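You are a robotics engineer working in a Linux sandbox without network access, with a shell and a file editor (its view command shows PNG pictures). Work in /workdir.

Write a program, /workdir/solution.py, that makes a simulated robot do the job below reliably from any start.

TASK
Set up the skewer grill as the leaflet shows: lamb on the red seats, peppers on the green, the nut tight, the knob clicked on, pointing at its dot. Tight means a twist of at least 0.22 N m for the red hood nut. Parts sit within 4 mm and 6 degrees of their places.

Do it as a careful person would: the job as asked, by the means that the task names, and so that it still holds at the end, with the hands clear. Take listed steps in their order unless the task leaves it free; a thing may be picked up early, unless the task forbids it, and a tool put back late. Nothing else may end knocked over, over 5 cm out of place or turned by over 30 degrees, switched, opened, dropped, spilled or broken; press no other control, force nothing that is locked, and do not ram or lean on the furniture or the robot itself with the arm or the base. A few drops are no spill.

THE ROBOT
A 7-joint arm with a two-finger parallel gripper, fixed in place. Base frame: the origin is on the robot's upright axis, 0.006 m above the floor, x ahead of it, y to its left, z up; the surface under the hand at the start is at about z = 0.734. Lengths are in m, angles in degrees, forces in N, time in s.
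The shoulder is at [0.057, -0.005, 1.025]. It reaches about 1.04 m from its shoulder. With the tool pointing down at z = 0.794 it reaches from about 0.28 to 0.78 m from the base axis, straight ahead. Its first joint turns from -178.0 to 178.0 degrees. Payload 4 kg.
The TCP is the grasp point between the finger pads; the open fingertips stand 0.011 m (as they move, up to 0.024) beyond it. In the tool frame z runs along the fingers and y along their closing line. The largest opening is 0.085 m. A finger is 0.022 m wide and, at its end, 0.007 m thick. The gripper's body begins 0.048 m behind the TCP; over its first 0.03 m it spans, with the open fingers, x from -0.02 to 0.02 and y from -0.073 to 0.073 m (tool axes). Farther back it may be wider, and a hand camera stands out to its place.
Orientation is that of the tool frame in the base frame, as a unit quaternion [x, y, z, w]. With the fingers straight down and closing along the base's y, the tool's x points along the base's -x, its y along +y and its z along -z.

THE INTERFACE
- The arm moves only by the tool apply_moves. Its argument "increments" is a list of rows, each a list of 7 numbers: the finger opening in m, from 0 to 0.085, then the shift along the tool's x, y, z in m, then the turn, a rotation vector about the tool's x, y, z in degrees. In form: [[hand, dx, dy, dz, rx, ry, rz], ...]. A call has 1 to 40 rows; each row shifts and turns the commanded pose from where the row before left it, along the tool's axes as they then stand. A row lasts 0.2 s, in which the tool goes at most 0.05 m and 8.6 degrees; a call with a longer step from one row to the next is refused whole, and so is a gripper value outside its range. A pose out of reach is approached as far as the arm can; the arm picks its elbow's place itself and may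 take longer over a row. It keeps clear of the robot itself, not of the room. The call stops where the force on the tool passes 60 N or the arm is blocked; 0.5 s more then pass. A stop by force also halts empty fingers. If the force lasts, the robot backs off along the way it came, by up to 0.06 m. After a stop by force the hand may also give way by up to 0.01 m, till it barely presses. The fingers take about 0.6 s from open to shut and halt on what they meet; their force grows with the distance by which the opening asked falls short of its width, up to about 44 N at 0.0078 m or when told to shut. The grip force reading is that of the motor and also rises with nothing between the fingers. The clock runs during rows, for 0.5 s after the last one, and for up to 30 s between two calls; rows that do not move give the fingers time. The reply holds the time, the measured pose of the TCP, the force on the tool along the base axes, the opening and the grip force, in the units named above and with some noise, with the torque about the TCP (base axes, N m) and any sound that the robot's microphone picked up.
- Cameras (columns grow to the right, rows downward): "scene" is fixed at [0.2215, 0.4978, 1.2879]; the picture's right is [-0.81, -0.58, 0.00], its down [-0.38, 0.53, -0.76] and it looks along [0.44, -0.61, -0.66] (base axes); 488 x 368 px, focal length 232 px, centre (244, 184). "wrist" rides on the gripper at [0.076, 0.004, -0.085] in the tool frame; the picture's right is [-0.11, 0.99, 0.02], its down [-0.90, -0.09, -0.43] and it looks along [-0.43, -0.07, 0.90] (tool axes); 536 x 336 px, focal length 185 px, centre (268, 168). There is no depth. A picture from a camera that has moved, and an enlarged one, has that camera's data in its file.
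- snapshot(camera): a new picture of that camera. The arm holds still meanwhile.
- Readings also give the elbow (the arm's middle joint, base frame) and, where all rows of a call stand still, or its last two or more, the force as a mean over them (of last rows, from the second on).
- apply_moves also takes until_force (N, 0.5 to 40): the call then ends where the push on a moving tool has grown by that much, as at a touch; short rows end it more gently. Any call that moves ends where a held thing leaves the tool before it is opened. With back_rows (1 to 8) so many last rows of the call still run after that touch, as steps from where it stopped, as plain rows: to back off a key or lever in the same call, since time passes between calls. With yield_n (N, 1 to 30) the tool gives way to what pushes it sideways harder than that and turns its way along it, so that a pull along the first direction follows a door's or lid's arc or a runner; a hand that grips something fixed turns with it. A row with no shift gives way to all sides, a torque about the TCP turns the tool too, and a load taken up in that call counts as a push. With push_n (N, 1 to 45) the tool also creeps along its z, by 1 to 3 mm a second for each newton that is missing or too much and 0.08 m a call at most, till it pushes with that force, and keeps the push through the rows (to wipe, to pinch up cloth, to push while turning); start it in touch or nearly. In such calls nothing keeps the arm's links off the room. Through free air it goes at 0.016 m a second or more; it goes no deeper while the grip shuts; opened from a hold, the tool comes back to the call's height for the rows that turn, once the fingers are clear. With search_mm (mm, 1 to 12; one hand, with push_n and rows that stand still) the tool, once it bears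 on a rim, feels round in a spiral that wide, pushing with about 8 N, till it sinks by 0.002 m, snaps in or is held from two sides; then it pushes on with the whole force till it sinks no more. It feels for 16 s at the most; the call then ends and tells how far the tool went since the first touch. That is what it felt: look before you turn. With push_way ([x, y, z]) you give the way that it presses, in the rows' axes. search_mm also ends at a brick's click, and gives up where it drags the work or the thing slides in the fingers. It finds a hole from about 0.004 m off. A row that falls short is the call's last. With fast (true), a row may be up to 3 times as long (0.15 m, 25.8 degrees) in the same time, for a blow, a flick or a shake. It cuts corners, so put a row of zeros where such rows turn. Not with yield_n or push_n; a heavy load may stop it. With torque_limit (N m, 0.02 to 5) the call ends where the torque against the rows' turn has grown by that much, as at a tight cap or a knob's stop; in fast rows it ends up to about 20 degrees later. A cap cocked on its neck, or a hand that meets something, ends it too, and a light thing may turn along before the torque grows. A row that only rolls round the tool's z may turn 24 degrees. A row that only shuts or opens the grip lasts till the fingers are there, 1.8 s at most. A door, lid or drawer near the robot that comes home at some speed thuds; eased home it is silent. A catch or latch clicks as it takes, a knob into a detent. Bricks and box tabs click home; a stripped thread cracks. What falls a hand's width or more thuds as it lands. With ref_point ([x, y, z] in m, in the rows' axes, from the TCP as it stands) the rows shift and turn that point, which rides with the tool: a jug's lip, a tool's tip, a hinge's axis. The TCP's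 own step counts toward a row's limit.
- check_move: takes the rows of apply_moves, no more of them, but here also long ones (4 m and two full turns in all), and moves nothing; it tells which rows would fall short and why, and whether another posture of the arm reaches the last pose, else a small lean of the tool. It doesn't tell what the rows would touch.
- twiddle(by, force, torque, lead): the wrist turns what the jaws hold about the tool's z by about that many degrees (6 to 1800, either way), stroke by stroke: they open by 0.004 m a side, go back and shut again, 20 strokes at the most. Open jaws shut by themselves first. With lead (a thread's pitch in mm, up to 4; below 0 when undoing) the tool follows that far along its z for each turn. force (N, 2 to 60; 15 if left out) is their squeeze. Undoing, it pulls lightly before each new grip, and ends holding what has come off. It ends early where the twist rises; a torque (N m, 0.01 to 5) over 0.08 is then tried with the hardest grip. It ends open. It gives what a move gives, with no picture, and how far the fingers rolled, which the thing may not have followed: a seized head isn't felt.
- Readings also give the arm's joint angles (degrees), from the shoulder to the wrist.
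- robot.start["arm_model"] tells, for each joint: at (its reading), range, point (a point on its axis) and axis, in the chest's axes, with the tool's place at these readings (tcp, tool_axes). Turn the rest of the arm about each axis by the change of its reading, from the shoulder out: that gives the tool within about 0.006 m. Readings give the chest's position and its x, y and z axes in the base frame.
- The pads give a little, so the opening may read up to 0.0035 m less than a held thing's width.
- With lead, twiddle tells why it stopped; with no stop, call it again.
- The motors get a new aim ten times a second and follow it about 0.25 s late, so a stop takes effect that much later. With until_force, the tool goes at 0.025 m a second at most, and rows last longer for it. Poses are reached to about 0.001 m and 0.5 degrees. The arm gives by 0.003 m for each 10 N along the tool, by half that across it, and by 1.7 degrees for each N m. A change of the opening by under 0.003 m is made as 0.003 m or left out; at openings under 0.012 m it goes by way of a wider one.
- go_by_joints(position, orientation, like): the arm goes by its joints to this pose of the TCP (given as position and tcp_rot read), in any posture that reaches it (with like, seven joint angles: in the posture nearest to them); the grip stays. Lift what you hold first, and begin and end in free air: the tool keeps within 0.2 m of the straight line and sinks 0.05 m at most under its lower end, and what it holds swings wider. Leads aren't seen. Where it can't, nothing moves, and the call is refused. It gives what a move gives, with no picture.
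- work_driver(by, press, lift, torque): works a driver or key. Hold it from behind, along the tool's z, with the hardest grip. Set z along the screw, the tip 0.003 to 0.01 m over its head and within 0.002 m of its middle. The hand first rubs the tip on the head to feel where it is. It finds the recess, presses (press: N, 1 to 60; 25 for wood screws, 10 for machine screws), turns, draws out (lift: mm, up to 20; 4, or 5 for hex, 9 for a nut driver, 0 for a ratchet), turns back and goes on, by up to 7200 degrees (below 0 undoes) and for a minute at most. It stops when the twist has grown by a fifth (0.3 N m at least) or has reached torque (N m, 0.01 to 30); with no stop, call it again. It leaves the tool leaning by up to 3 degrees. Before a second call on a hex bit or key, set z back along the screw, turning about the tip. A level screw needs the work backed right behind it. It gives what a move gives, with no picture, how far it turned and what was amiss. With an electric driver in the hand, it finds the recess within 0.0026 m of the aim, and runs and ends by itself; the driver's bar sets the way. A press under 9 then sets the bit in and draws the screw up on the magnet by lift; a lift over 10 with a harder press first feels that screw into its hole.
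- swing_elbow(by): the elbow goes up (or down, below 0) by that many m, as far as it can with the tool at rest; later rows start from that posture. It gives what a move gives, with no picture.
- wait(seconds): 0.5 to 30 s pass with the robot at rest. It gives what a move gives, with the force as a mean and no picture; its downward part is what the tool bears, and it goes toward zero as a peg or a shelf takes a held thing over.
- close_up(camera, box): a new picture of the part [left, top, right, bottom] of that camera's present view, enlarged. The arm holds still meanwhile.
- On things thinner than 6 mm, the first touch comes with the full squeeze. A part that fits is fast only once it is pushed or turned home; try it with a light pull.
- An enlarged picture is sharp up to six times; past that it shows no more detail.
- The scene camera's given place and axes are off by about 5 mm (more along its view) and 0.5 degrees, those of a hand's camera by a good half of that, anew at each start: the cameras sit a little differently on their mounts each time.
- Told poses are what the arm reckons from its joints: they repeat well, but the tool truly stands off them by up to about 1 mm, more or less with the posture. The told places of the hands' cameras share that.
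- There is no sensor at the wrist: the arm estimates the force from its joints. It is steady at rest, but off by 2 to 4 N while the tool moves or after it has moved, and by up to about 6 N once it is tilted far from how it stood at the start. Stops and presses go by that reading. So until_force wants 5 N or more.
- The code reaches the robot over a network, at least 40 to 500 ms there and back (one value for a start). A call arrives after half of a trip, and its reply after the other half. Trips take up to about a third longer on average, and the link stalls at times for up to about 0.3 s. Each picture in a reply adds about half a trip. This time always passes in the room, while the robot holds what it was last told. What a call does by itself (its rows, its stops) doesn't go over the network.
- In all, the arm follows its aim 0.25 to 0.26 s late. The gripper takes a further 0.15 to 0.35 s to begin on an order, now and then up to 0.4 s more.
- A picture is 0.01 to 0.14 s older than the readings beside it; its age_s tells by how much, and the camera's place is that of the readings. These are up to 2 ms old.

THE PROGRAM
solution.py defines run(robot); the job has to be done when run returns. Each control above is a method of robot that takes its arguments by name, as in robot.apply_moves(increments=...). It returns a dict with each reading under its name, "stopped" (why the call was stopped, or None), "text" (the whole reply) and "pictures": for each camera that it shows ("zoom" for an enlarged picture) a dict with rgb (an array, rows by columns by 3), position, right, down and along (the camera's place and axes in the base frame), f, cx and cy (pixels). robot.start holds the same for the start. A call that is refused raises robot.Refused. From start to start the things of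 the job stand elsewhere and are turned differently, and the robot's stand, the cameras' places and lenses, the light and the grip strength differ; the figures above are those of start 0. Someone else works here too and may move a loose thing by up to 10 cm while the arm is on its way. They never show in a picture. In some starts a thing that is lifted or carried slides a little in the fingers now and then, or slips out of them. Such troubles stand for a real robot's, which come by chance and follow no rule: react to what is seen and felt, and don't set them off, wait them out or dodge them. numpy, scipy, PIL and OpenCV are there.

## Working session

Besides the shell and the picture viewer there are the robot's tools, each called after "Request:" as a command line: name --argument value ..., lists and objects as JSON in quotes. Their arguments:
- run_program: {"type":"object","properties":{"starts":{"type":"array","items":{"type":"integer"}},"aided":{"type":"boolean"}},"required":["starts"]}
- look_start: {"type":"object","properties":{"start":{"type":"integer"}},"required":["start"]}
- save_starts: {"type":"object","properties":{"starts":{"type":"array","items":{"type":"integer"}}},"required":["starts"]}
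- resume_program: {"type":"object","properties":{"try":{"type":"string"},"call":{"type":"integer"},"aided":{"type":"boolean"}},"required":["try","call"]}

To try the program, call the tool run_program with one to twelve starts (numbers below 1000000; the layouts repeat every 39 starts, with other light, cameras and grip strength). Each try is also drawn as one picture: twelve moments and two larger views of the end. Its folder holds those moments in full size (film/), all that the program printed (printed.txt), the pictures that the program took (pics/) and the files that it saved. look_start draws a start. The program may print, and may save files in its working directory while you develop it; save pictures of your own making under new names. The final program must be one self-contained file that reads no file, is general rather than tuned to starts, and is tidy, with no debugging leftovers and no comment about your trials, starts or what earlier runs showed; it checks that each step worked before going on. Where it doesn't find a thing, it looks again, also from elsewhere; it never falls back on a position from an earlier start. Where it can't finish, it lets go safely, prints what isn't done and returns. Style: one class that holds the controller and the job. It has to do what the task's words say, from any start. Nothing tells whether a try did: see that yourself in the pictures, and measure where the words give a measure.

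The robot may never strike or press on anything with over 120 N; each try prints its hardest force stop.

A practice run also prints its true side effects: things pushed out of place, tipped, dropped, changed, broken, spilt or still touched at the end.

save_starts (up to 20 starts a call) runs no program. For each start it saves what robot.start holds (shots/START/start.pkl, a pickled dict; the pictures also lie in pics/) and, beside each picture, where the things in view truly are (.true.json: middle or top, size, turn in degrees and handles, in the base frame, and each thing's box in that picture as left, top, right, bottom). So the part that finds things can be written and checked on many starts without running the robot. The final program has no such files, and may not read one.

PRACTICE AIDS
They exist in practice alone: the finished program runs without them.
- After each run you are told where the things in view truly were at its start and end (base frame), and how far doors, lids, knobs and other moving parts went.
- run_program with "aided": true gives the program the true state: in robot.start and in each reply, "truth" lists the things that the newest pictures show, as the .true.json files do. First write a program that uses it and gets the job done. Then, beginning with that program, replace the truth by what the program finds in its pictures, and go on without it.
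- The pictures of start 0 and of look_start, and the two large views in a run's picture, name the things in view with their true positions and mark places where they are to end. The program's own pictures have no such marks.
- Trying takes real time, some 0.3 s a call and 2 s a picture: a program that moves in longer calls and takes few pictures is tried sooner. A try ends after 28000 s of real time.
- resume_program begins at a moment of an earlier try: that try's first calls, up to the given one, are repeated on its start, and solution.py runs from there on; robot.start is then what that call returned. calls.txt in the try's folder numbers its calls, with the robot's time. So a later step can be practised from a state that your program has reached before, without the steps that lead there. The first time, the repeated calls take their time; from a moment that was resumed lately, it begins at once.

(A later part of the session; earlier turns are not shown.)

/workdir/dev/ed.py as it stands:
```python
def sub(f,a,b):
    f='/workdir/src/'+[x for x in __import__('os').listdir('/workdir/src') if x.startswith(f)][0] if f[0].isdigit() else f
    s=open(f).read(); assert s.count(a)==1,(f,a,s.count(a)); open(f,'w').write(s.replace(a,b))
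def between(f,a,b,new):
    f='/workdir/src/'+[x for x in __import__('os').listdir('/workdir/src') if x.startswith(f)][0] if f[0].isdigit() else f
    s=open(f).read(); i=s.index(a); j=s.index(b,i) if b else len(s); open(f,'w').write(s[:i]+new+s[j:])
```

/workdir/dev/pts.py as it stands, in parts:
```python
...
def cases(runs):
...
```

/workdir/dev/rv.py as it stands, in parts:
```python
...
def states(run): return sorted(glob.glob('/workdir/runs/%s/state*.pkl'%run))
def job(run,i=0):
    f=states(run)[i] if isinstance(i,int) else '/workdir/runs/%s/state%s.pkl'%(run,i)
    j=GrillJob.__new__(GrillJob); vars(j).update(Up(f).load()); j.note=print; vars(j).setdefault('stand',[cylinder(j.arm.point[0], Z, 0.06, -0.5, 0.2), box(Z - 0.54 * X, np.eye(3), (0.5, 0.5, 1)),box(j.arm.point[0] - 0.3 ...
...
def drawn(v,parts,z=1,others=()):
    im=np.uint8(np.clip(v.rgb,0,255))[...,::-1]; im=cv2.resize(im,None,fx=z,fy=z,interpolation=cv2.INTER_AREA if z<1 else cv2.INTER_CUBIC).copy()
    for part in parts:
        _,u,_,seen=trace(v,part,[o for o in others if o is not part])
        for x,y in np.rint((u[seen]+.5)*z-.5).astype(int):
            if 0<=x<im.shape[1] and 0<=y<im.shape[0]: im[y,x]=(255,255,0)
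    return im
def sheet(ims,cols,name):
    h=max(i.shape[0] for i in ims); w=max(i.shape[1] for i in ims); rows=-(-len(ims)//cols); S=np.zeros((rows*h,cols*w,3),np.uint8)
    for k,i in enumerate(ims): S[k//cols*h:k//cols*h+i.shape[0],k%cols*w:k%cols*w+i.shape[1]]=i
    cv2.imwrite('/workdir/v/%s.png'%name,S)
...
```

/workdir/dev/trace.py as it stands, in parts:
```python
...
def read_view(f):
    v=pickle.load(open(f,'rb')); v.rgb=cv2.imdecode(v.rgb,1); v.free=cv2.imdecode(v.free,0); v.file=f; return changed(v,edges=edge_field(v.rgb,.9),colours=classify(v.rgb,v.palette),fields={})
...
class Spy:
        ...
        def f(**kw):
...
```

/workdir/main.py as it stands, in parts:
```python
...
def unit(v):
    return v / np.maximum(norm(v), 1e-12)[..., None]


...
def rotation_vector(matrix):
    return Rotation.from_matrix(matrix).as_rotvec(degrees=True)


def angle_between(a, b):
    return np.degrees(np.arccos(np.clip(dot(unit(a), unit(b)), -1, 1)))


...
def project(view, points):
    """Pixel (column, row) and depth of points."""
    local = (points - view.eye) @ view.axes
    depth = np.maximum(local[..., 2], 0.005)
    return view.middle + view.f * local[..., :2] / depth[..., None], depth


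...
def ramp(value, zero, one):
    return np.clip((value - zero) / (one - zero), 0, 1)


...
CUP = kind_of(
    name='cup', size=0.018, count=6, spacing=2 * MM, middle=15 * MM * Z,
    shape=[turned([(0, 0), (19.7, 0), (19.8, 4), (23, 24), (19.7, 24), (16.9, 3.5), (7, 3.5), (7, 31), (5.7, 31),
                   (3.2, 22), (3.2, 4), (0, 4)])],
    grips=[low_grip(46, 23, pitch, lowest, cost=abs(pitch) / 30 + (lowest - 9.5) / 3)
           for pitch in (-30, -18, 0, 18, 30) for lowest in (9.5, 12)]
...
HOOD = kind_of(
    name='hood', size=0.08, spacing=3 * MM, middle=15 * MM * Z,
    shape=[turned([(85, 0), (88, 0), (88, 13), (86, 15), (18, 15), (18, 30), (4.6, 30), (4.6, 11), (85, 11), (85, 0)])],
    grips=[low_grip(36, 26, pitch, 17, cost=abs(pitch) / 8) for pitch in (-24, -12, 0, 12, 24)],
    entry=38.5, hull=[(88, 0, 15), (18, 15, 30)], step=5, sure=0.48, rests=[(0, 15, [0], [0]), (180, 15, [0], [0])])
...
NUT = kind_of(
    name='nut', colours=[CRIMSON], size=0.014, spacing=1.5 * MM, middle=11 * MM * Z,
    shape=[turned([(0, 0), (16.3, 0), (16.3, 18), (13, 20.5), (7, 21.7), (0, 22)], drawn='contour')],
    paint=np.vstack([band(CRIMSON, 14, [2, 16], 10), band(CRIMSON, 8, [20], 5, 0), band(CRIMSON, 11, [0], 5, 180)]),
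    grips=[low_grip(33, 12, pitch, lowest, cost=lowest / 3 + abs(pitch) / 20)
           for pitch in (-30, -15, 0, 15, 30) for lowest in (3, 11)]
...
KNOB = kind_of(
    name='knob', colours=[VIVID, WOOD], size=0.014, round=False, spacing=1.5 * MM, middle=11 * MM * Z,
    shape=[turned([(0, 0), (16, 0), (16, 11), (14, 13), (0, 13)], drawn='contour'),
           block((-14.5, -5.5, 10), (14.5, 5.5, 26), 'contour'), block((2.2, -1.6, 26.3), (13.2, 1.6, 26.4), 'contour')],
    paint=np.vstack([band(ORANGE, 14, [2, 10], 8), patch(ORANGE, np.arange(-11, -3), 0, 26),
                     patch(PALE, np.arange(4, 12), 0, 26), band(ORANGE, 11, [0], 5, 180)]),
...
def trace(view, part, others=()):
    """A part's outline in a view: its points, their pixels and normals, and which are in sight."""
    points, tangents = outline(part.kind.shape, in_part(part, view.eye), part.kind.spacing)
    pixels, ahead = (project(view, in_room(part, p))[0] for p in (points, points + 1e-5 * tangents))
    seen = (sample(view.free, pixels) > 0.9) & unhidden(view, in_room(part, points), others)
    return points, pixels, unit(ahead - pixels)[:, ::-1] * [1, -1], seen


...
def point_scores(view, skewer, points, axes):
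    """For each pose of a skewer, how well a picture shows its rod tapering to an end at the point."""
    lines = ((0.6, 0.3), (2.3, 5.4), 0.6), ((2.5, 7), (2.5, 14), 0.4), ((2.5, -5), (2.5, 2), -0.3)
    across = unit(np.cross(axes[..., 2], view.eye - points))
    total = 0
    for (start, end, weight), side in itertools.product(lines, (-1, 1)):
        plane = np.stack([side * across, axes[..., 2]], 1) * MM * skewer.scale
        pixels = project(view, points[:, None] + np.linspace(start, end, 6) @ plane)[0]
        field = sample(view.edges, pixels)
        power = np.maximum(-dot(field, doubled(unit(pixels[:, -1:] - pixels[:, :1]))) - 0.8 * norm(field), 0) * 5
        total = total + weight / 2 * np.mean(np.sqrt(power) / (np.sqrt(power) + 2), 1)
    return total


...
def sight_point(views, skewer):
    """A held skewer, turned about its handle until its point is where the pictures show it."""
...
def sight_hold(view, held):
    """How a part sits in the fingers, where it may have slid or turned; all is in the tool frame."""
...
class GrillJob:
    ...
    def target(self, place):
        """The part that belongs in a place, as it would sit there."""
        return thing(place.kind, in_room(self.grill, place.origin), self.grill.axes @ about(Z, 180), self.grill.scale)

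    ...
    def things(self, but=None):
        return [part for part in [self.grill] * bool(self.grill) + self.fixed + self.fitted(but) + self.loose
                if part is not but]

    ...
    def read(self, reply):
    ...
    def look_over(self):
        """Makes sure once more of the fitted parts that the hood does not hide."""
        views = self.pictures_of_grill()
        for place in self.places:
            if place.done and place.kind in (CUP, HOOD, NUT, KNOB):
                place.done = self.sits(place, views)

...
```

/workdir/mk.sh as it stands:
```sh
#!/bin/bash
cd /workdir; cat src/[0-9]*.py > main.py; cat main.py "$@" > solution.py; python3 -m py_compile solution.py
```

Request:
run_program --starts '[71,72,74,78,86,87]'

```text
start 71: the program ran to its end; ended at 1805 s after 1072 calls; force stops 0; side effects: none; picture: runs/034_start71/film.png
truly, at the start (base frame, m): skewer grill middle [0.475, 0.222, 0.845], turned -103.0 degrees; drip cup middle [0.391, 0.572, 0.76], turned 5.0 degrees; drip cup middle [0.38, 0.46, 0.76], turned -44.0 degrees; drip cup middle [0.386, 0.389, 0.76], turned 30.0 degrees; drip cup middle [0.473, 0.541, 0.76], turned 56.0 degrees; drip cup middle [0.459, 0.474, 0.76], turned -78.0 degrees; drip cup middle [0.444, 0.404, 0.76], turned -90.0 degrees; lamb skewer middle [0.733, 0.026, 0.752], turned 93.0 degrees; pepper skewer middle [0.584, -0.061, 0.817], turned -92.0 degrees; lamb skewer middle [0.587, 0.027, 0.817], turned -92.0 degrees; pepper skewer middle [0.583, -0.103, 0.817], turned -92.0 degrees; lamb skewer middle [0.655, -0.03, 0.75], turned -25.0 degrees; pepper skewer middle [0.518, -0.185, 0.755], turned 35.0 degrees; heater guard middle [0.603, 0.601, 0.797], turned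 -177.0 degrees; grill hood middle [0.463, -0.027, 0.759], turned -87.0 degrees; red hood nut middle [0.619, 0.399, 0.756], turned 169.0 degrees
truly, at the end (base frame, m): skewer grill middle [0.476, 0.222, 0.845], turned -103.0 degrees; drip cup middle [0.442, 0.197, 0.788], turned -24.0 degrees; drip cup middle [0.487, 0.157, 0.788], turned 105.0 degrees; drip cup middle [0.559, 0.235, 0.788], turned 23.0 degrees; drip cup middle [0.515, 0.277, 0.788], turned 128.0 degrees; drip cup middle [0.455, 0.259, 0.788], turned 34.0 degrees; drip cup middle [0.546, 0.174, 0.788], turned -142.0 degrees; lamb skewer middle [0.484, 0.154, 0.849], turned 161.0 degrees; pepper skewer middle [0.546, 0.169, 0.849], turned 123.0 degrees; lamb skewer middle [0.558, 0.232, 0.849], turned -42.0 degrees; pepper skewer middle [0.512, 0.279, 0.849], turned 130.0 degrees; lamb skewer middle [0.457, 0.255, 0.849], turned 4.0 degrees; pepper skewer middle [0.442, 0.192, 0.849], turned 107.0 degrees; heater guard middle [0.5, 0.216, 0.836], turned -174.0 degrees; grill hood middle [0.501, 0.217, 0.93], turned -87.0 degrees; red hood nut middle [0.5, 0.216, 0.955], turned 55.0 degrees
Mishap: the pepper skewer slipped out of the fingers.
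Mishap: the lamb skewer is not where it was.
The grill is set up.

start 72: the program ran to its end; ended at 1498 s after 883 calls; force stops 0; side effects: none; picture: runs/034_start72/film.png
truly, at the start (base frame, m): skewer grill middle [0.483, 0.059, 0.855], turned -90.0 degrees; drip cup middle [0.401, 0.428, 0.761], turned -174.0 degrees; drip cup middle [0.384, 0.331, 0.761], turned -137.0 degrees; drip cup middle [0.375, 0.266, 0.761], turned -23.0 degrees; drip cup middle [0.493, 0.398, 0.761], turned -18.0 degrees; drip cup middle [0.451, 0.315, 0.761], turned 168.0 degrees; drip cup middle [0.456, 0.221, 0.761], turned -138.0 degrees; lamb skewer middle [0.616, -0.142, 0.824], turned -102.0 degrees; pepper skewer middle [0.585, -0.283, 0.824], turned -102.0 degrees; lamb skewer middle [0.605, -0.192, 0.824], turned -116.0 degrees; pepper skewer middle [0.575, -0.329, 0.824], turned -102.0 degrees; lamb skewer middle [0.518, -0.207, 0.762], turned 169.0 degrees; pepper skewer middle [0.686, -0.374, 0.753], turned -58.0 degrees; heater guard middle [0.681, 0.302, 0.803], turned 36.0 degrees; grill hood middle [0.372, -0.272, 0.761], turned 2.0 degrees; red hood nut middle [0.563, 0.309, 0.757], turned 17.0 degrees
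truly, at the end (base frame, m): skewer grill middle [0.483, 0.059, 0.855], turned -90.0 degrees; drip cup middle [0.452, 0.027, 0.793], turned -48.0 degrees; drip cup middle [0.453, 0.094, 0.793], turned -7.0 degrees; drip cup middle [0.509, -0.007, 0.793], turned -84.0 degrees; drip cup middle [0.568, 0.026, 0.793], turned -28.0 degrees; drip cup middle [0.567, 0.092, 0.793], turned -133.0 degrees; lamb skewer middle [0.513, -0.008, 0.86], turned -65.0 degrees; pepper skewer middle [0.511, 0.129, 0.86], turned 129.0 degrees; lamb skewer middle [0.57, 0.09, 0.86], turned -52.0 degrees; pepper skewer middle [0.569, 0.023, 0.86], turned -72.0 degrees; lamb skewer middle [0.448, 0.093, 0.86], turned 141.0 degrees; pepper skewer middle [0.452, 0.023, 0.86], turned -18.0 degrees; heater guard middle [0.509, 0.06, 0.845], turned 41.0 degrees; grill hood middle [0.509, 0.058, 0.948], turned 11.0 degrees; red hood nut middle [0.51, 0.059, 0.975], turned 102.0 degrees; orange timer knob middle [0.377, 0.06, 0.781], turned -91.0 degrees
The grill is set up.

start 74: the program ran to its end; ended at 1835 s after 985 calls; force stops 0; side effects: none; picture: runs/034_start74/film.png
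truly, at the start (base frame, m): skewer grill middle [0.582, 0.162, 0.868], turned -101.0 degrees; drip cup middle [0.354, 0.49, 0.771], turned 125.0 degrees; drip cup middle [0.41, 0.416, 0.775], turned 127.0 degrees; drip cup middle [0.434, 0.325, 0.775], turned 121.0 degrees; drip cup middle [0.452, 0.512, 0.775], turned 130.0 degrees; drip cup middle [0.494, 0.445, 0.775], turned -103.0 degrees; drip cup middle [0.504, 0.348, 0.775], turned -176.0 degrees; lamb skewer middle [0.684, -0.007, 0.838], turned -104.0 degrees; pepper skewer middle [0.691, -0.153, 0.838], turned -87.0 degrees; lamb skewer middle [0.737, -0.041, 0.765], turned -173.0 degrees; pepper skewer middle [0.64, -0.227, 0.777], turned 179.0 degrees; lamb skewer middle [0.685, -0.056, 0.806], turned -51.0 degrees; pepper skewer middle [0.755, -0.243, 0.767], turned 174.0 degrees; heater guard middle [0.611, 0.618, 0.776], turned -174.0 degrees; grill hood middle [0.472, -0.136, 0.775], turned 30.0 degrees; red hood nut middle [0.562, 0.364, 0.77], turned 41.0 degrees
truly, at the end (base frame, m): skewer grill middle [0.582, 0.162, 0.868], turned -101.0 degrees; drip cup middle [0.559, 0.2, 0.807], turned -155.0 degrees; drip cup middle [0.623, 0.222, 0.807], turned 121.0 degrees; drip cup middle [0.547, 0.134, 0.807], turned 126.0 degrees; drip cup middle [0.597, 0.092, 0.807], turned -167.0 degrees; drip cup middle [0.673, 0.179, 0.807], turned 143.0 degrees; lamb skewer middle [0.557, 0.203, 0.873], turned 23.0 degrees; pepper skewer middle [0.624, 0.222, 0.873], turned -104.0 degrees; lamb skewer middle [0.594, 0.088, 0.873], turned 91.0 degrees; pepper skewer middle [0.547, 0.139, 0.873], turned -30.0 degrees; heater guard middle [0.609, 0.156, 0.859], turned -112.0 degrees; grill hood middle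 [0.609, 0.157, 0.961], turned 19.0 degrees; red hood nut middle [0.609, 0.157, 0.988], turned -114.0 degrees; orange timer knob middle [0.478, 0.181, 0.795], turned -101.0 degrees
Not done: cup

start 78: the program ran to its end; ended at 1688 s after 1075 calls; force stops 0; side effects: none; picture: runs/034_start78/film.png
truly, at the start (base frame, m): skewer grill middle [0.521, 0.03, 0.852], turned -107.0 degrees; drip cup middle [0.497, 0.352, 0.759], turned 123.0 degrees; drip cup middle [0.457, 0.277, 0.756], turned -84.0 degrees; drip cup middle [0.51, 0.171, 0.759], turned 109.0 degrees; drip cup middle [0.638, 0.31, 0.759], turned -11.0 degrees; drip cup middle [0.572, 0.265, 0.759], turned -74.0 degrees; drip cup middle [0.571, 0.164, 0.759], turned 69.0 degrees; lamb skewer middle [0.622, -0.175, 0.822], turned -106.0 degrees; pepper skewer middle [0.584, -0.312, 0.822], turned -133.0 degrees; lamb skewer middle [0.589, -0.209, 0.822], turned -110.0 degrees; pepper skewer middle [0.499, -0.303, 0.762], turned 7.0 degrees; lamb skewer middle [0.655, -0.293, 0.75], turned 20.0 degrees; pepper skewer middle [0.682, -0.395, 0.751], turned -77.0 degrees; heater guard middle [0.809, 0.316, 0.801], turned -164.0 degrees; grill hood middle [0.362, -0.246, 0.76], turned 12.0 degrees; red hood nut middle [0.764, 0.164, 0.745], turned 103.0 degrees
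truly, at the end (base frame, m): skewer grill middle [0.521, 0.03, 0.852], turned -107.0 degrees; drip cup middle [0.611, 0.036, 0.791], turned 95.0 degrees; drip cup middle [0.527, -0.04, 0.791], turned 172.0 degrees; drip cup middle [0.591, -0.027, 0.791], turned 76.0 degrees; drip cup middle [0.502, 0.069, 0.791], turned 150.0 degrees; drip cup middle [0.482, 0.008, 0.791], turned 103.0 degrees; lamb skewer middle [0.61, 0.041, 0.857], turned -82.0 degrees; pepper skewer middle [0.587, -0.025, 0.857], turned 53.0 degrees; lamb skewer middle [0.531, -0.039, 0.857], turned -80.0 degrees; lamb skewer middle [0.502, 0.075, 0.857], turned -79.0 degrees; pepper skewer middle [0.478, 0.01, 0.857], turned 52.0 degrees; heater guard middle [0.547, 0.021, 0.843], turned 136.0 degrees; grill hood middle [0.546, 0.022, 0.944], turned 24.0 degrees; red hood nut middle [0.547, 0.022, 0.971], turned -163.0 degrees; orange timer knob middle [0.421, 0.061, 0.779], turned -107.0 degrees; skewer board middle [0.463, -0.253, 0.753], turned -106.0 degrees
Mishap: the cup was not gripped.
Mishap: the nut slipped out of the fingers.
The grill is set up.

start 86: the program ran to its end; ended at 1967 s after 1130 calls; force stops 0; side effects: none; picture: runs/034_start86/film.png
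truly, at the start (base frame, m): skewer grill middle [0.467, 0.058, 0.865], turned -86.0 degrees; drip cup middle [0.468, 0.434, 0.775], turned 164.0 degrees; drip cup middle [0.427, 0.316, 0.775], turned 27.0 degrees; drip cup middle [0.427, 0.252, 0.775], turned 121.0 degrees; drip cup middle [0.584, 0.412, 0.775], turned -108.0 degrees; drip cup middle [0.502, 0.317, 0.775], turned 33.0 degrees; drip cup middle [0.553, 0.21, 0.775], turned -45.0 degrees; lamb skewer middle [0.657, -0.12, 0.764], turned -60.0 degrees; pepper skewer middle [0.51, -0.263, 0.835], turned -108.0 degrees; lamb skewer middle [0.443, -0.177, 0.774], turned 20.0 degrees; pepper skewer middle [0.495, -0.31, 0.835], turned -141.0 degrees; lamb skewer middle [0.569, -0.254, 0.764], turned -29.0 degrees; pepper skewer middle [0.487, -0.356, 0.835], turned -121.0 degrees; heater guard middle [0.722, 0.333, 0.815], turned -72.0 degrees; grill hood middle [0.328, -0.301, 0.774], turned 28.0 degrees; red hood nut middle [0.609, 0.3, 0.77], turned -120.0 degrees
truly, at the end (base frame, m): skewer grill middle [0.467, 0.058, 0.865], turned -86.0 degrees; drip cup middle [0.436, 0.088, 0.805], turned -76.0 degrees; drip cup middle [0.552, 0.031, 0.805], turned 27.0 degrees; drip cup middle [0.499, -0.005, 0.805], turned 56.0 degrees; drip cup middle [0.441, 0.023, 0.805], turned 11.0 degrees; drip cup middle [0.548, 0.096, 0.805], turned 33.0 degrees; drip cup middle [0.488, 0.124, 0.805], turned 22.0 degrees; lamb skewer middle [0.497, -0.008, 0.869], turned 74.0 degrees; pepper skewer middle [0.439, 0.028, 0.869], turned -65.0 degrees; lamb skewer middle [0.547, 0.101, 0.869], turned -23.0 degrees; pepper skewer middle [0.486, 0.127, 0.87], turned 86.0 degrees; lamb skewer middle [0.434, 0.092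, 0.869], turned -19.0 degrees; pepper skewer middle [0.555, 0.028, 0.87], turned -74.0 degrees; heater guard middle [0.493, 0.061, 0.855], turned -64.0 degrees; grill hood middle [0.494, 0.06, 0.955], turned 99.0 degrees; red hood nut middle [0.494, 0.06, 0.982], turned 29.0 degrees
Mishap: the lamb skewer was not gripped.
Mishap: the hood is not where it was.
The grill is set up.

start 87: the program ran to its end; ended at 1544 s after 917 calls; force stops 0; side effects: none; picture: runs/034_start87/film.png
truly, at the start (base frame, m): skewer grill middle [0.431, 0.116, 0.848], turned -73.0 degrees; drip cup middle [0.297, 0.423, 0.761], turned 7.0 degrees; drip cup middle [0.32, 0.357, 0.761], turned 101.0 degrees; drip cup middle [0.287, 0.264, 0.757], turned -72.0 degrees; drip cup middle [0.42, 0.484, 0.761], turned -49.0 degrees; drip cup middle [0.357, 0.415, 0.761], turned -97.0 degrees; drip cup middle [0.367, 0.353, 0.761], turned -73.0 degrees; lamb skewer middle [0.572, -0.042, 0.819], turned -86.0 degrees; pepper skewer middle [0.582, -0.176, 0.819], turned -86.0 degrees; lamb skewer middle [0.639, -0.102, 0.75], turned -153.0 degrees; pepper skewer middle [0.66, -0.243, 0.752], turned 148.0 degrees; lamb skewer middle [0.578, -0.131, 0.819], turned -86.0 degrees; pepper skewer middle [0.57, -0.337, 0.751], turned 75.0 degrees; heater guard middle [0.549, 0.347, 0.81], turned 37.0 degrees; grill hood middle [0.393, -0.123, 0.76], turned 110.0 degrees; red hood nut middle [0.473, 0.383, 0.757], turned 134.0 degrees
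truly, at the end (base frame, m): skewer grill middle [0.432, 0.116, 0.848], turned -73.0 degrees; drip cup middle [0.5, 0.169, 0.79], turned 86.0 degrees; drip cup middle [0.395, 0.139, 0.79], turned 18.0 degrees; drip cup middle [0.518, 0.11, 0.79], turned -51.0 degrees; drip cup middle [0.413, 0.078, 0.79], turned -172.0 degrees; drip cup middle [0.475, 0.064, 0.79], turned -137.0 degrees; lamb skewer middle [0.478, 0.067, 0.853], turned -67.0 degrees; pepper skewer middle [0.519, 0.113, 0.853], turned 117.0 degrees; lamb skewer middle [0.396, 0.143, 0.853], turned 140.0 degrees; pepper skewer middle [0.41, 0.076, 0.853], turned 122.0 degrees; lamb skewer middle [0.499, 0.174, 0.853], turned -53.0 degrees; heater guard middle [0.457, 0.124, 0.839], turned 2.0 degrees; grill hood middle [0.456, 0.123, 0.936], turned 123.0 degrees; red hood nut middle [0.456, 0.124, 0.962], turned 71.0 degrees; orange timer knob middle [0.336, 0.087, 0.778], turned -73.0 degrees; skewer board middle [0.455, -0.165, 0.754], turned -86.0 degrees
Mishap: the cup slipped out of the fingers.
The grill is set up.
```

```bash
cd /workdir; ./lg 034_start71 034_start72 034_start74 034_start78 034_start86 034_start87 | grep -v -E "torque grew|searched| top |'went'" | cut -c1-150 | head -120; grep -h "sits" runs/034_start74/log.txt | tail -9 | cut -d' ' -f2-; grep -h "torque grew" runs/034*/log.txt | sed -E 's/.*call ([0-9]+).*row ([0-9]+).*/\1:\2/' | tr '\n' ' '
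```

```text
== 034_start71 1985/1770 refused 6
#89 16 parts lam:0.49/91
  ok: cup@89 cup@117 cup@141 cup@168 cup@195 cup@222 gua@250 lam@281 pep@316 pep@357
#381 point 0.5 [-5. 1.6 -0.1]
#385 hold 0.62 [-2.8 -0. 5.1] [0. -0. -0.]
  ok: lam@399 pep*@440 +p pep@483
call 493 {'row 9: the held thing left the tool'} F [0.6, 0.5, -0.3]
#493 MISHAP the pepper slipped out of the fingers
  ok: +p pep@542 lam*@581
#586 pregrasp 0.51 0.27 [1.6 0.4 0.3]
#586 MISHAP the lamb is not where it was
  ok: lam*@635 +l lam@685 hoo@750 nut@787
  ok: kno@955
#969 hold 0.86 [0.86 -0.695 -0.225] [1.8 3.6 1.1]
#977 height 9.85
#995 pointer 0.76 [0.11 -0.074 0.476] 0.36
#1034 END [] cpu 204 mem 744
#1047 pointer 0.8 [-0.119 0.142 -0.997] 0.69
== 034_start72 1710/1453 refused 3
#89 16 parts 
  ok: cup@89 cup@116 cup@142 cup@170 cup@197 cup@225 gua@252 lam@286 pep@322 lam@359 pep@396 lam@436 pep*@473
#484 hold 0.32 [8.2 2.4 3.5] [-0. 0. -0.]
  ok: +p pep@516 hoo@585 nut@623
  ok: kno@762
#780 grill 0.47 625 [2. -0.6 -0.]
#783 height 9.16
#802 pointer 0.81 [-0.4 0.3 1.1] 0.56
#844 END [] cpu 181 mem 711
#857 pointer 0.77 [-0.299 0.192 -0.964] 1.04
== 034_start74 2038/1834 refused 5
#113 16 parts 
  ok: cup@113 cup@142 cup@172 cup@200 cup@225 cup@252 gua@277 lam@306
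#329 point 0.46 [-1.5 0.6 0.1]
  ok: pep@347 pep@386 lam*@424 +l lam@472 lam*@515 +l lam@562 pep*@603 +p pep@646 hoo@707 nut@743
  ok: kno@878
#902 height 8.66
#919 pointer 0.78 [-0.19 0.839 0.592] -3.66
#941 pointer 0.78 [-0.6 1. 0.6] 0.2
#980 END ['cup'] cpu 236 mem 866
== 034_start78 1949/1655 refused 4
#89 16 parts boa:0.49/0
  ok: cup@89
#103 MISHAP the cup was not gripped
  ok: +c cup@153 cup@179 cup@208 cup@236 cup@261 cup@289 gua@315 lam@347 pep@383 lam@424 pep@461 lam*@504 +l lam@549 pep*@589 +p pep@637 hoo@701 nut@7
call 751 go_by_joints {'stopped': 'the held thing left the tool', 'heard': 'thud'} F [0.7, -1.2, 2.0]
#751 MISHAP the nut slipped out of the fingers
  ok: +n nut@799
  ok: kno@958
#980 height 10.75
#998 pointer 0.74 [-0.482 0.574 0.583] -1.13
#1039 END [] cpu 210 mem 716
#1051 pointer 0.77 [-0.935 -0.066 -0.779] -0.01
== 034_start86 2129/1922 refused 5
#88 16 parts 
  ok: cup@88 cup@112 cup@137 cup@162 cup@186 cup@212 gua@236 pep@268 pep@304 pep@343 lam@383 lam@421
#436 MISHAP the lamb was not gripped
  ok: lam*@484 +l lam@530 lam*@569 +l lam@619 hoo@688
#694 MISHAP the hood is not where it was
  ok: hoo@742 nut@780
  ok: kno*@934 +k kno@978
#990 hold 0.83 [0.464 -0.069 0.347] [1.2 3.1 1.9]
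#999 height 9.96
#1019 pointer 0.72 [-0.389 0.308 0.46] -2.98
#1047 pointer 0.74 [-0.451 -0.238 0.748] 0.38
#1089 END [] cpu 266 mem 722
#1102 pointer 0.68 [-0.665 -0.062 -0.967] -0.01
== 034_start87 1789/1501 refused 2
#89 16 parts 
  ok: cup@89 cup@116 cup@144
#162 hold 0.66 [0.2 -0. 5.2] [0.2 -2.7 -0.1]
  ok: cup@171 cup@198
call 209 {'row 10: the held thing left the tool'} F [-1.1, -0.3, -0.4]
#209 MISHAP the cup slipped out of the fingers
  ok: +c cup@258 cup@285 gua@314 lam@346 pep@383 lam@422 pep@460 lam@500 pep@537
#557 hold 0.41 [-1.3 -0.1 0.1] [-0. -0. 0.]
#561 point 0.3 [27.8 1.4 3.2]
#575 height 6.06
#584 point 0.31 [0.517 0.883 -0.568]
#594 height 4.26
  ok: hoo@626 nut@663
  ok: kno@794
#840 pointer 0.75 [-0.083 -0.453 0.907] 0.05
#878 END [] cpu 187 mem 733
#893 pointer 0.72 [-0.716 -0.007 -0.095] 0.71
#978 sits cup 0.65 [ 1.1 -0.5 -0.1] 0.52
#978 sits cup 0.69 [ 0.9 -0.   1.3] 1.02
#978 sits cup 0.61 [ 1.  -0.1  0.4] 0.55
#978 sits cup 0.0 [0. 0. 0.] 0.0
#978 sits cup 0.54 [ 1.5 -0.5  0.7] 0.77
#978 sits cup 0.66 [ 0.931 -0.738  0.295] 0.49
#978 sits hood 0.59 [-0.417 -0.141  0.278] 0.37
#978 sits nut 0.71 [-0.002  0.198  0.219] 1.24
#978 sits knob 0.74 [-0.429 -0.169 -0.388] 0.89
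942:10 946:2 950:3 749:7 753:2 757:3 865:10 869:3 873:3 945:7 949:2 953:3 921:3 925:4 929:4 781:4 785:2 789:2 
```

```bash
cd /workdir && cat dev/ends.py | head -20; python dev/ends.py 034_start74 034_start71 034_start86
```

```text
# final verification views of runs: python dev/ends.py RUN...
import sys
exec(open('/workdir/dev/rv.py').read())
ims=[]
for r in sys.argv[1:]:
    fs=sorted(glob.glob('/workdir/runs/%s/view*.pkl'%r))[-3:]
    for f in fs:
        v=read_view(f); z=min(330/v.rgb.shape[0],480/v.rgb.shape[1]); im=drawn(v,[],z); cv2.putText(im,r,(4,16),0,.5,(0,255,255)); ims.append(im)
sheet(ims,3,'ends')
```

View /workdir/v/ends.png

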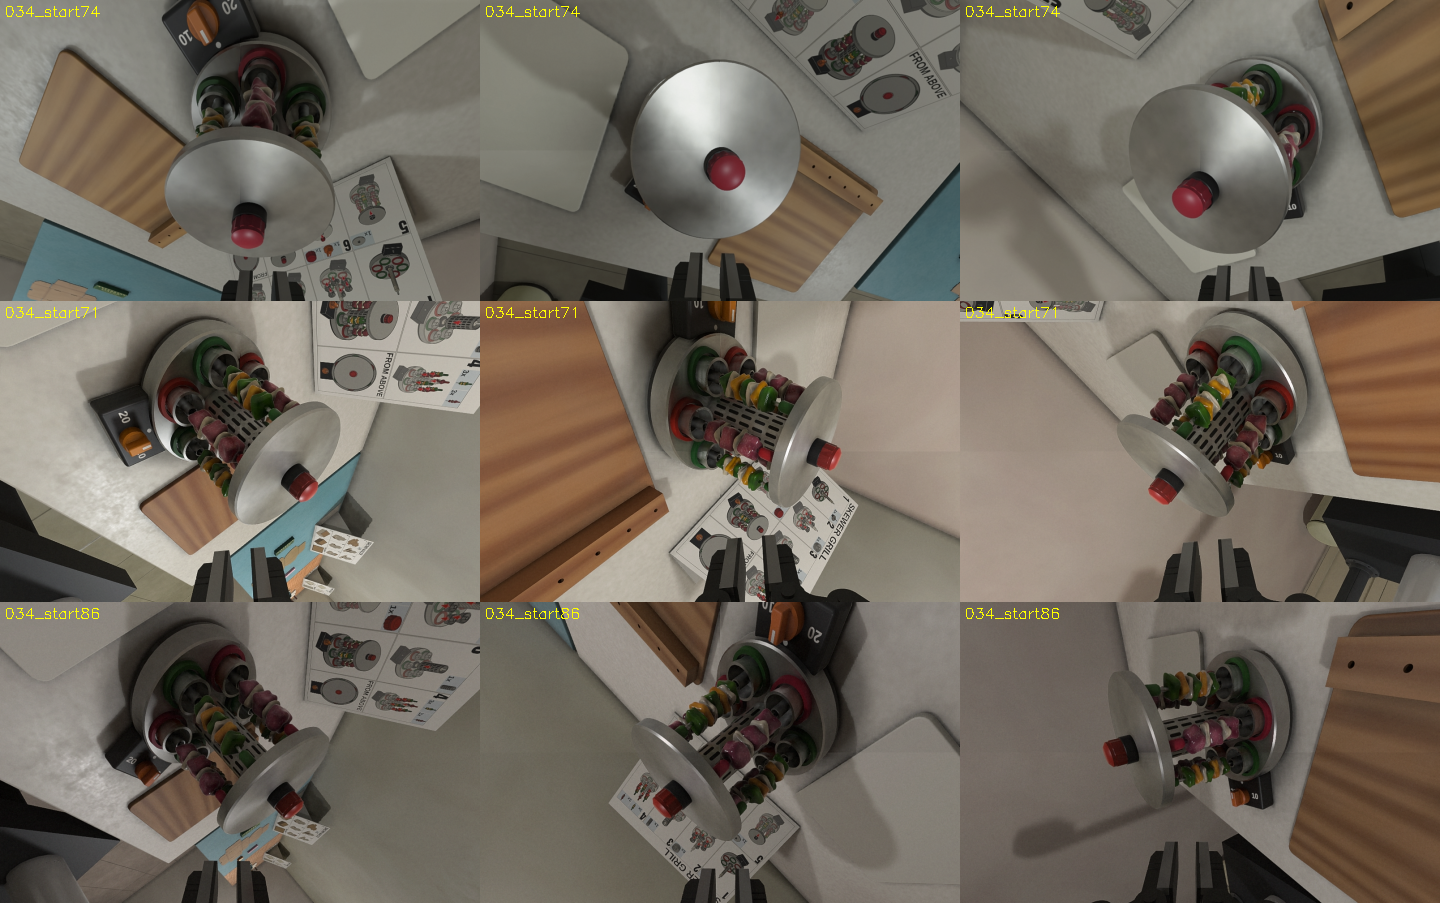

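```bash
cd /workdir && ./lg -a 700 708 034_start74 | grep -E "sits|insp" | cut -c1-100; ./lg -a 113 145 034_start74 | grep -E "sits|PLAN" | cut -c1-120; ./lg -a 537 626 034_start87 | cut -c1-110| head -32; python - <<'E'
exec(open('dev/pts.py').read())
ims=[]
for run,ns,vs,h,true,score in cases(['034_start87','034_start74']):
    if score<.5:
        s=sight_point(vs,h); s=sight_point(vs,sight_hold(vs[-1],s)); print(run,ns,true,rotation_vector(s.axes@h.axes.T),s.score)
        ims+=[drawn(v,[s],min(420/v.rgb.shape[1],520/v.rgb.shape[0])) for v in vs]
for n in (580,584):
    try: v=read_view('runs/034_start87/view%04d.pkl'%n); ims.append(drawn(v,[],min(420/v.rgb.shape[1],520/v.rgb.shape[0])))
    except Exception as e: print(e)
sheet(ims[:2]+ims[4:]+ims[2:4],4,'a')
E
```

```text
#707 inspect 0.59 [0.426 0.259 0.] 0.06
#707 sits guard 0.67 [-1. -0.4 0.5] 0.33
#707 sits pepper 0.62 [-0.6 0.1 1.2] 2.32
#707 sits lamb 0.6 [-0.079 0.374 0.559] 3.07
#707 sits pepper 0.6 [-0.054 0.381 0.698] 2.24
#707 sits lamb 0.71 [-0.5 -0.2 1.6] 4.11
#707 sits pepper 0.6 [0.1 -1.1 0.9] 0.99
#707 sits lamb 0.6 [-0.182 -0.333 0.949] 3.21
#113 PLAN cup [0.505 0.349 0.757] -11.78 [-0.055 -0.032 0.04] [-0.309 0. -0.951]
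#142 sits cup 0.76 [0.741 -0.646 0.476] 0.72
#142 PLAN cup [0.435 0.325 0.757] -11.71 [-0.055 0.032 0.04] [-0.309 0. -0.951]
== 034_start87 1789/1501 refused 0
#537 sits lamb 0.76 [-0.6 -0. 1.2] 3.78
#537 PLAN pepper [0.688 -0.175 0.756] 0.94 [0.055 0.032 0.044] [-0.857 0. -0.515]
#542 pregrasp 0.68 0.77 [-0.001 0.21 0.356]
call 545 apply_moves {'stopped': 'touch'} F [2.1, -1.0, 3.4]
#551 hold 0.54 [0.813 -0.706 -0.892] [0. -0. -0.]
#557 hold 0.41 [-1.3 -0.1 0.1] [-0. -0. 0.]
#561 point 0.3 [27.8 1.4 3.2]
#568 hold 0.53 [-0.5 0.1 1.2] [0. -0. -0.]
#570 grill 0.55 832 [0.275 0.345 -0.]
call 575 apply_moves {'stopped': 'touch'} F [0.9, -0.1, -0.5]
#575 height 6.06
#580 hold 0.53 [-1.3 0.2 1.4] [0. 0. -0.]
#584 point 0.31 [0.517 0.883 -0.568]
#588 hold 0.51 [-0.334 -0.211 0.323] [0. 0. -0.]
#589 grill 0.54 791 [0.325 0.518 -0.]
call 594 apply_moves {'stopped': 'touch'} F [0.1, 0.1, -0.2]
#594 height 4.26
#597 after
#602 sits pepper 0.6 [0.223 0.309 0.696] 3.56
#626 inspect 0.58 [0.535 0.405 0.] -0.08
#626 sits guard 0.7 [0.519 0.327 0.825] 0.11
#626 sits pepper 0.64 [0.7 0.4 1.1] 3.56
#626 sits lamb 0.65 [-1. -0.1 1.6] 2.38
#626 sits pepper 0.67 [0.5 -0.6 1.4] 2.47
#626 sits lamb 0.66 [0.4 0. 1.5] 2.95
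#626 sits pepper 0.53 [0.02 -0.055 0.738] 0.72
#626 sits lamb 0.61 [-0.1 -0.8 1.4] 4.57
#626 PLAN hood [0.393 -0.123 0.745] -8.94 [0. 0. 0.19] [-0. 0. -1.]
034_start87 [557, 561] -12.822906898355239 [ -0.775 -50.799   0.515] 0.300104905490181
034_start74 [325, 329] 0.6505989996267978 [-0.133  0.8    0.15 ] 0.46688971379245925
```

View /workdir/v/a.png

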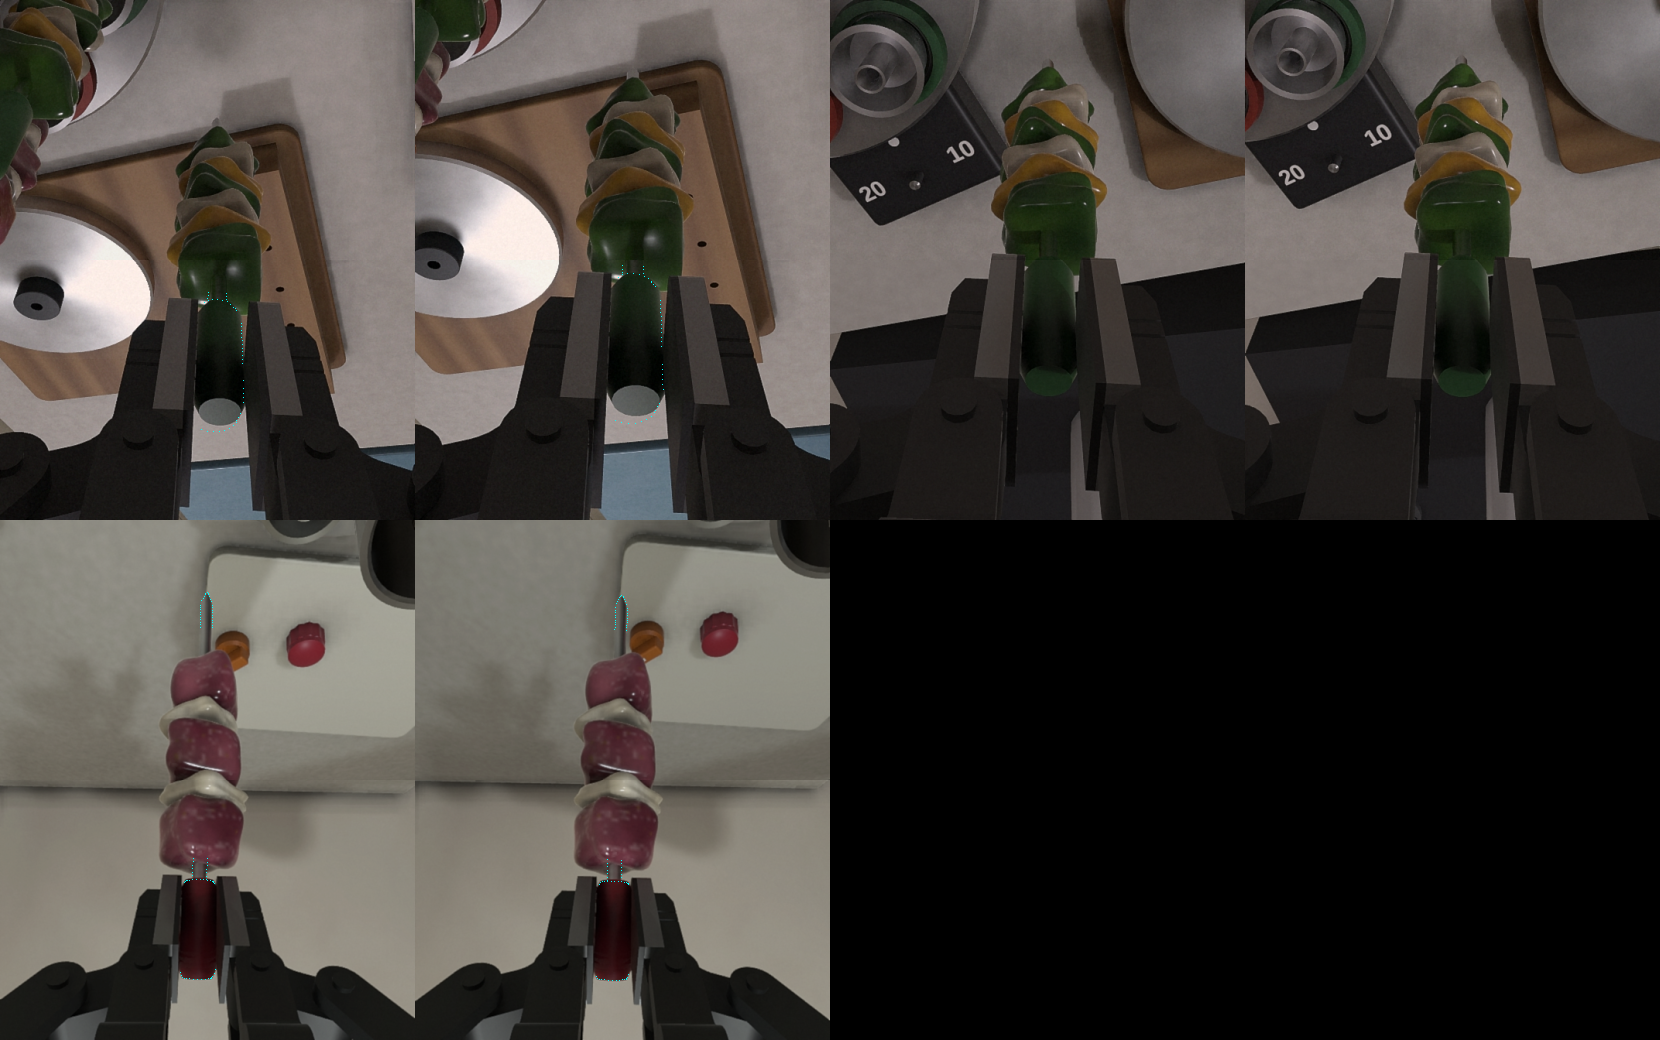

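```bash
cd /workdir && python - <<'E'
exec(open('dev/ed.py').read())
sub('45',"""(np.sqrt(power) + 2), 1)
    return total
""","""(np.sqrt(power) + 2), 1)
    return total * ramp(angle_between(axes[..., 2], unit(view.eye - points)), 23, 26)  # the food hides it from behind
""")
sub('60','''            if place.done and place.kind in (CUP, HOOD, NUT, KNOB):
''','''            shown = sum(trace(view, self.target(place), self.things(place))[3].mean() for view in views)
            if place.done and place.kind in (CUP, HOOD, NUT, KNOB) and shown > 0.4:
''')
E
./mk.sh; python - <<'E'
exec(open('dev/pts.py').read())
ims=[]
for run,ns,vs,h,true,score in cases(['034_start87','033_start75','033_start71']):
    if abs(true)>10:
        s=sight_point(vs,h); s=sight_point(vs,sight_hold(vs[-1],s)); print(run,ns,true,rotation_vector(s.axes@h.axes.T),s.score,angle_between(s.axes[:,2],unit(vs[0].eye-s.origin)))
        v=vs[-1]; im=drawn(v,[s]); u=project(v,s.origin)[0].astype(int); cv2.circle(im,tuple(map(int,u)),1,(0,0,255),-1); ims.append(cv2.resize(im[max(u[1]-40,0):u[1]+60,u[0]-50:u[0]+50],None,fx=3,fy=3))
sheet(ims,4,'a')
for r in ('034_start74','034_start78'):
    j=job(r,-1); fs=[f for f in sorted(glob.glob('runs/%s/view*.pkl'%r)) if int(f[-8:-4])<=int(states(r)[-1][-8:-4])][-4:]; vs=[read_view(f) for f in fs]
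    print([round(sum(trace(view, j.target(place), j.things(place))[3].mean() for view in vs),2) for place in j.places if place.kind in (CUP,HOOD,NUT,KNOB)])
E
```

```text
034_start87 [557, 561] -12.822906898355239 [ -1.467 -43.396   1.117] 0.09788919289066393 26.110948812091426
033_start75 [500, 504] -34.446268846883186 [  0. -33.  -0.] 0.5414289108093451 31.158052007256725
033_start71 [491, 495] -87.0006794143197 [ -0.481 -24.      0.516] 0.45738627436702206 36.20783515321587
033_start71 [811, 815] -26.0728672889457 [  0.483 -24.4    -0.514] 0.7675541277109832 36.500654795768995
[1.13, 0.93, 0.46, 0.0, 0.52, 0.61, 3.79, 4.0, 2.15]
[0.79, 0.5, 0.51, 0.54, 0.69, 0.76, 3.79, 4.0, 2.3]
```

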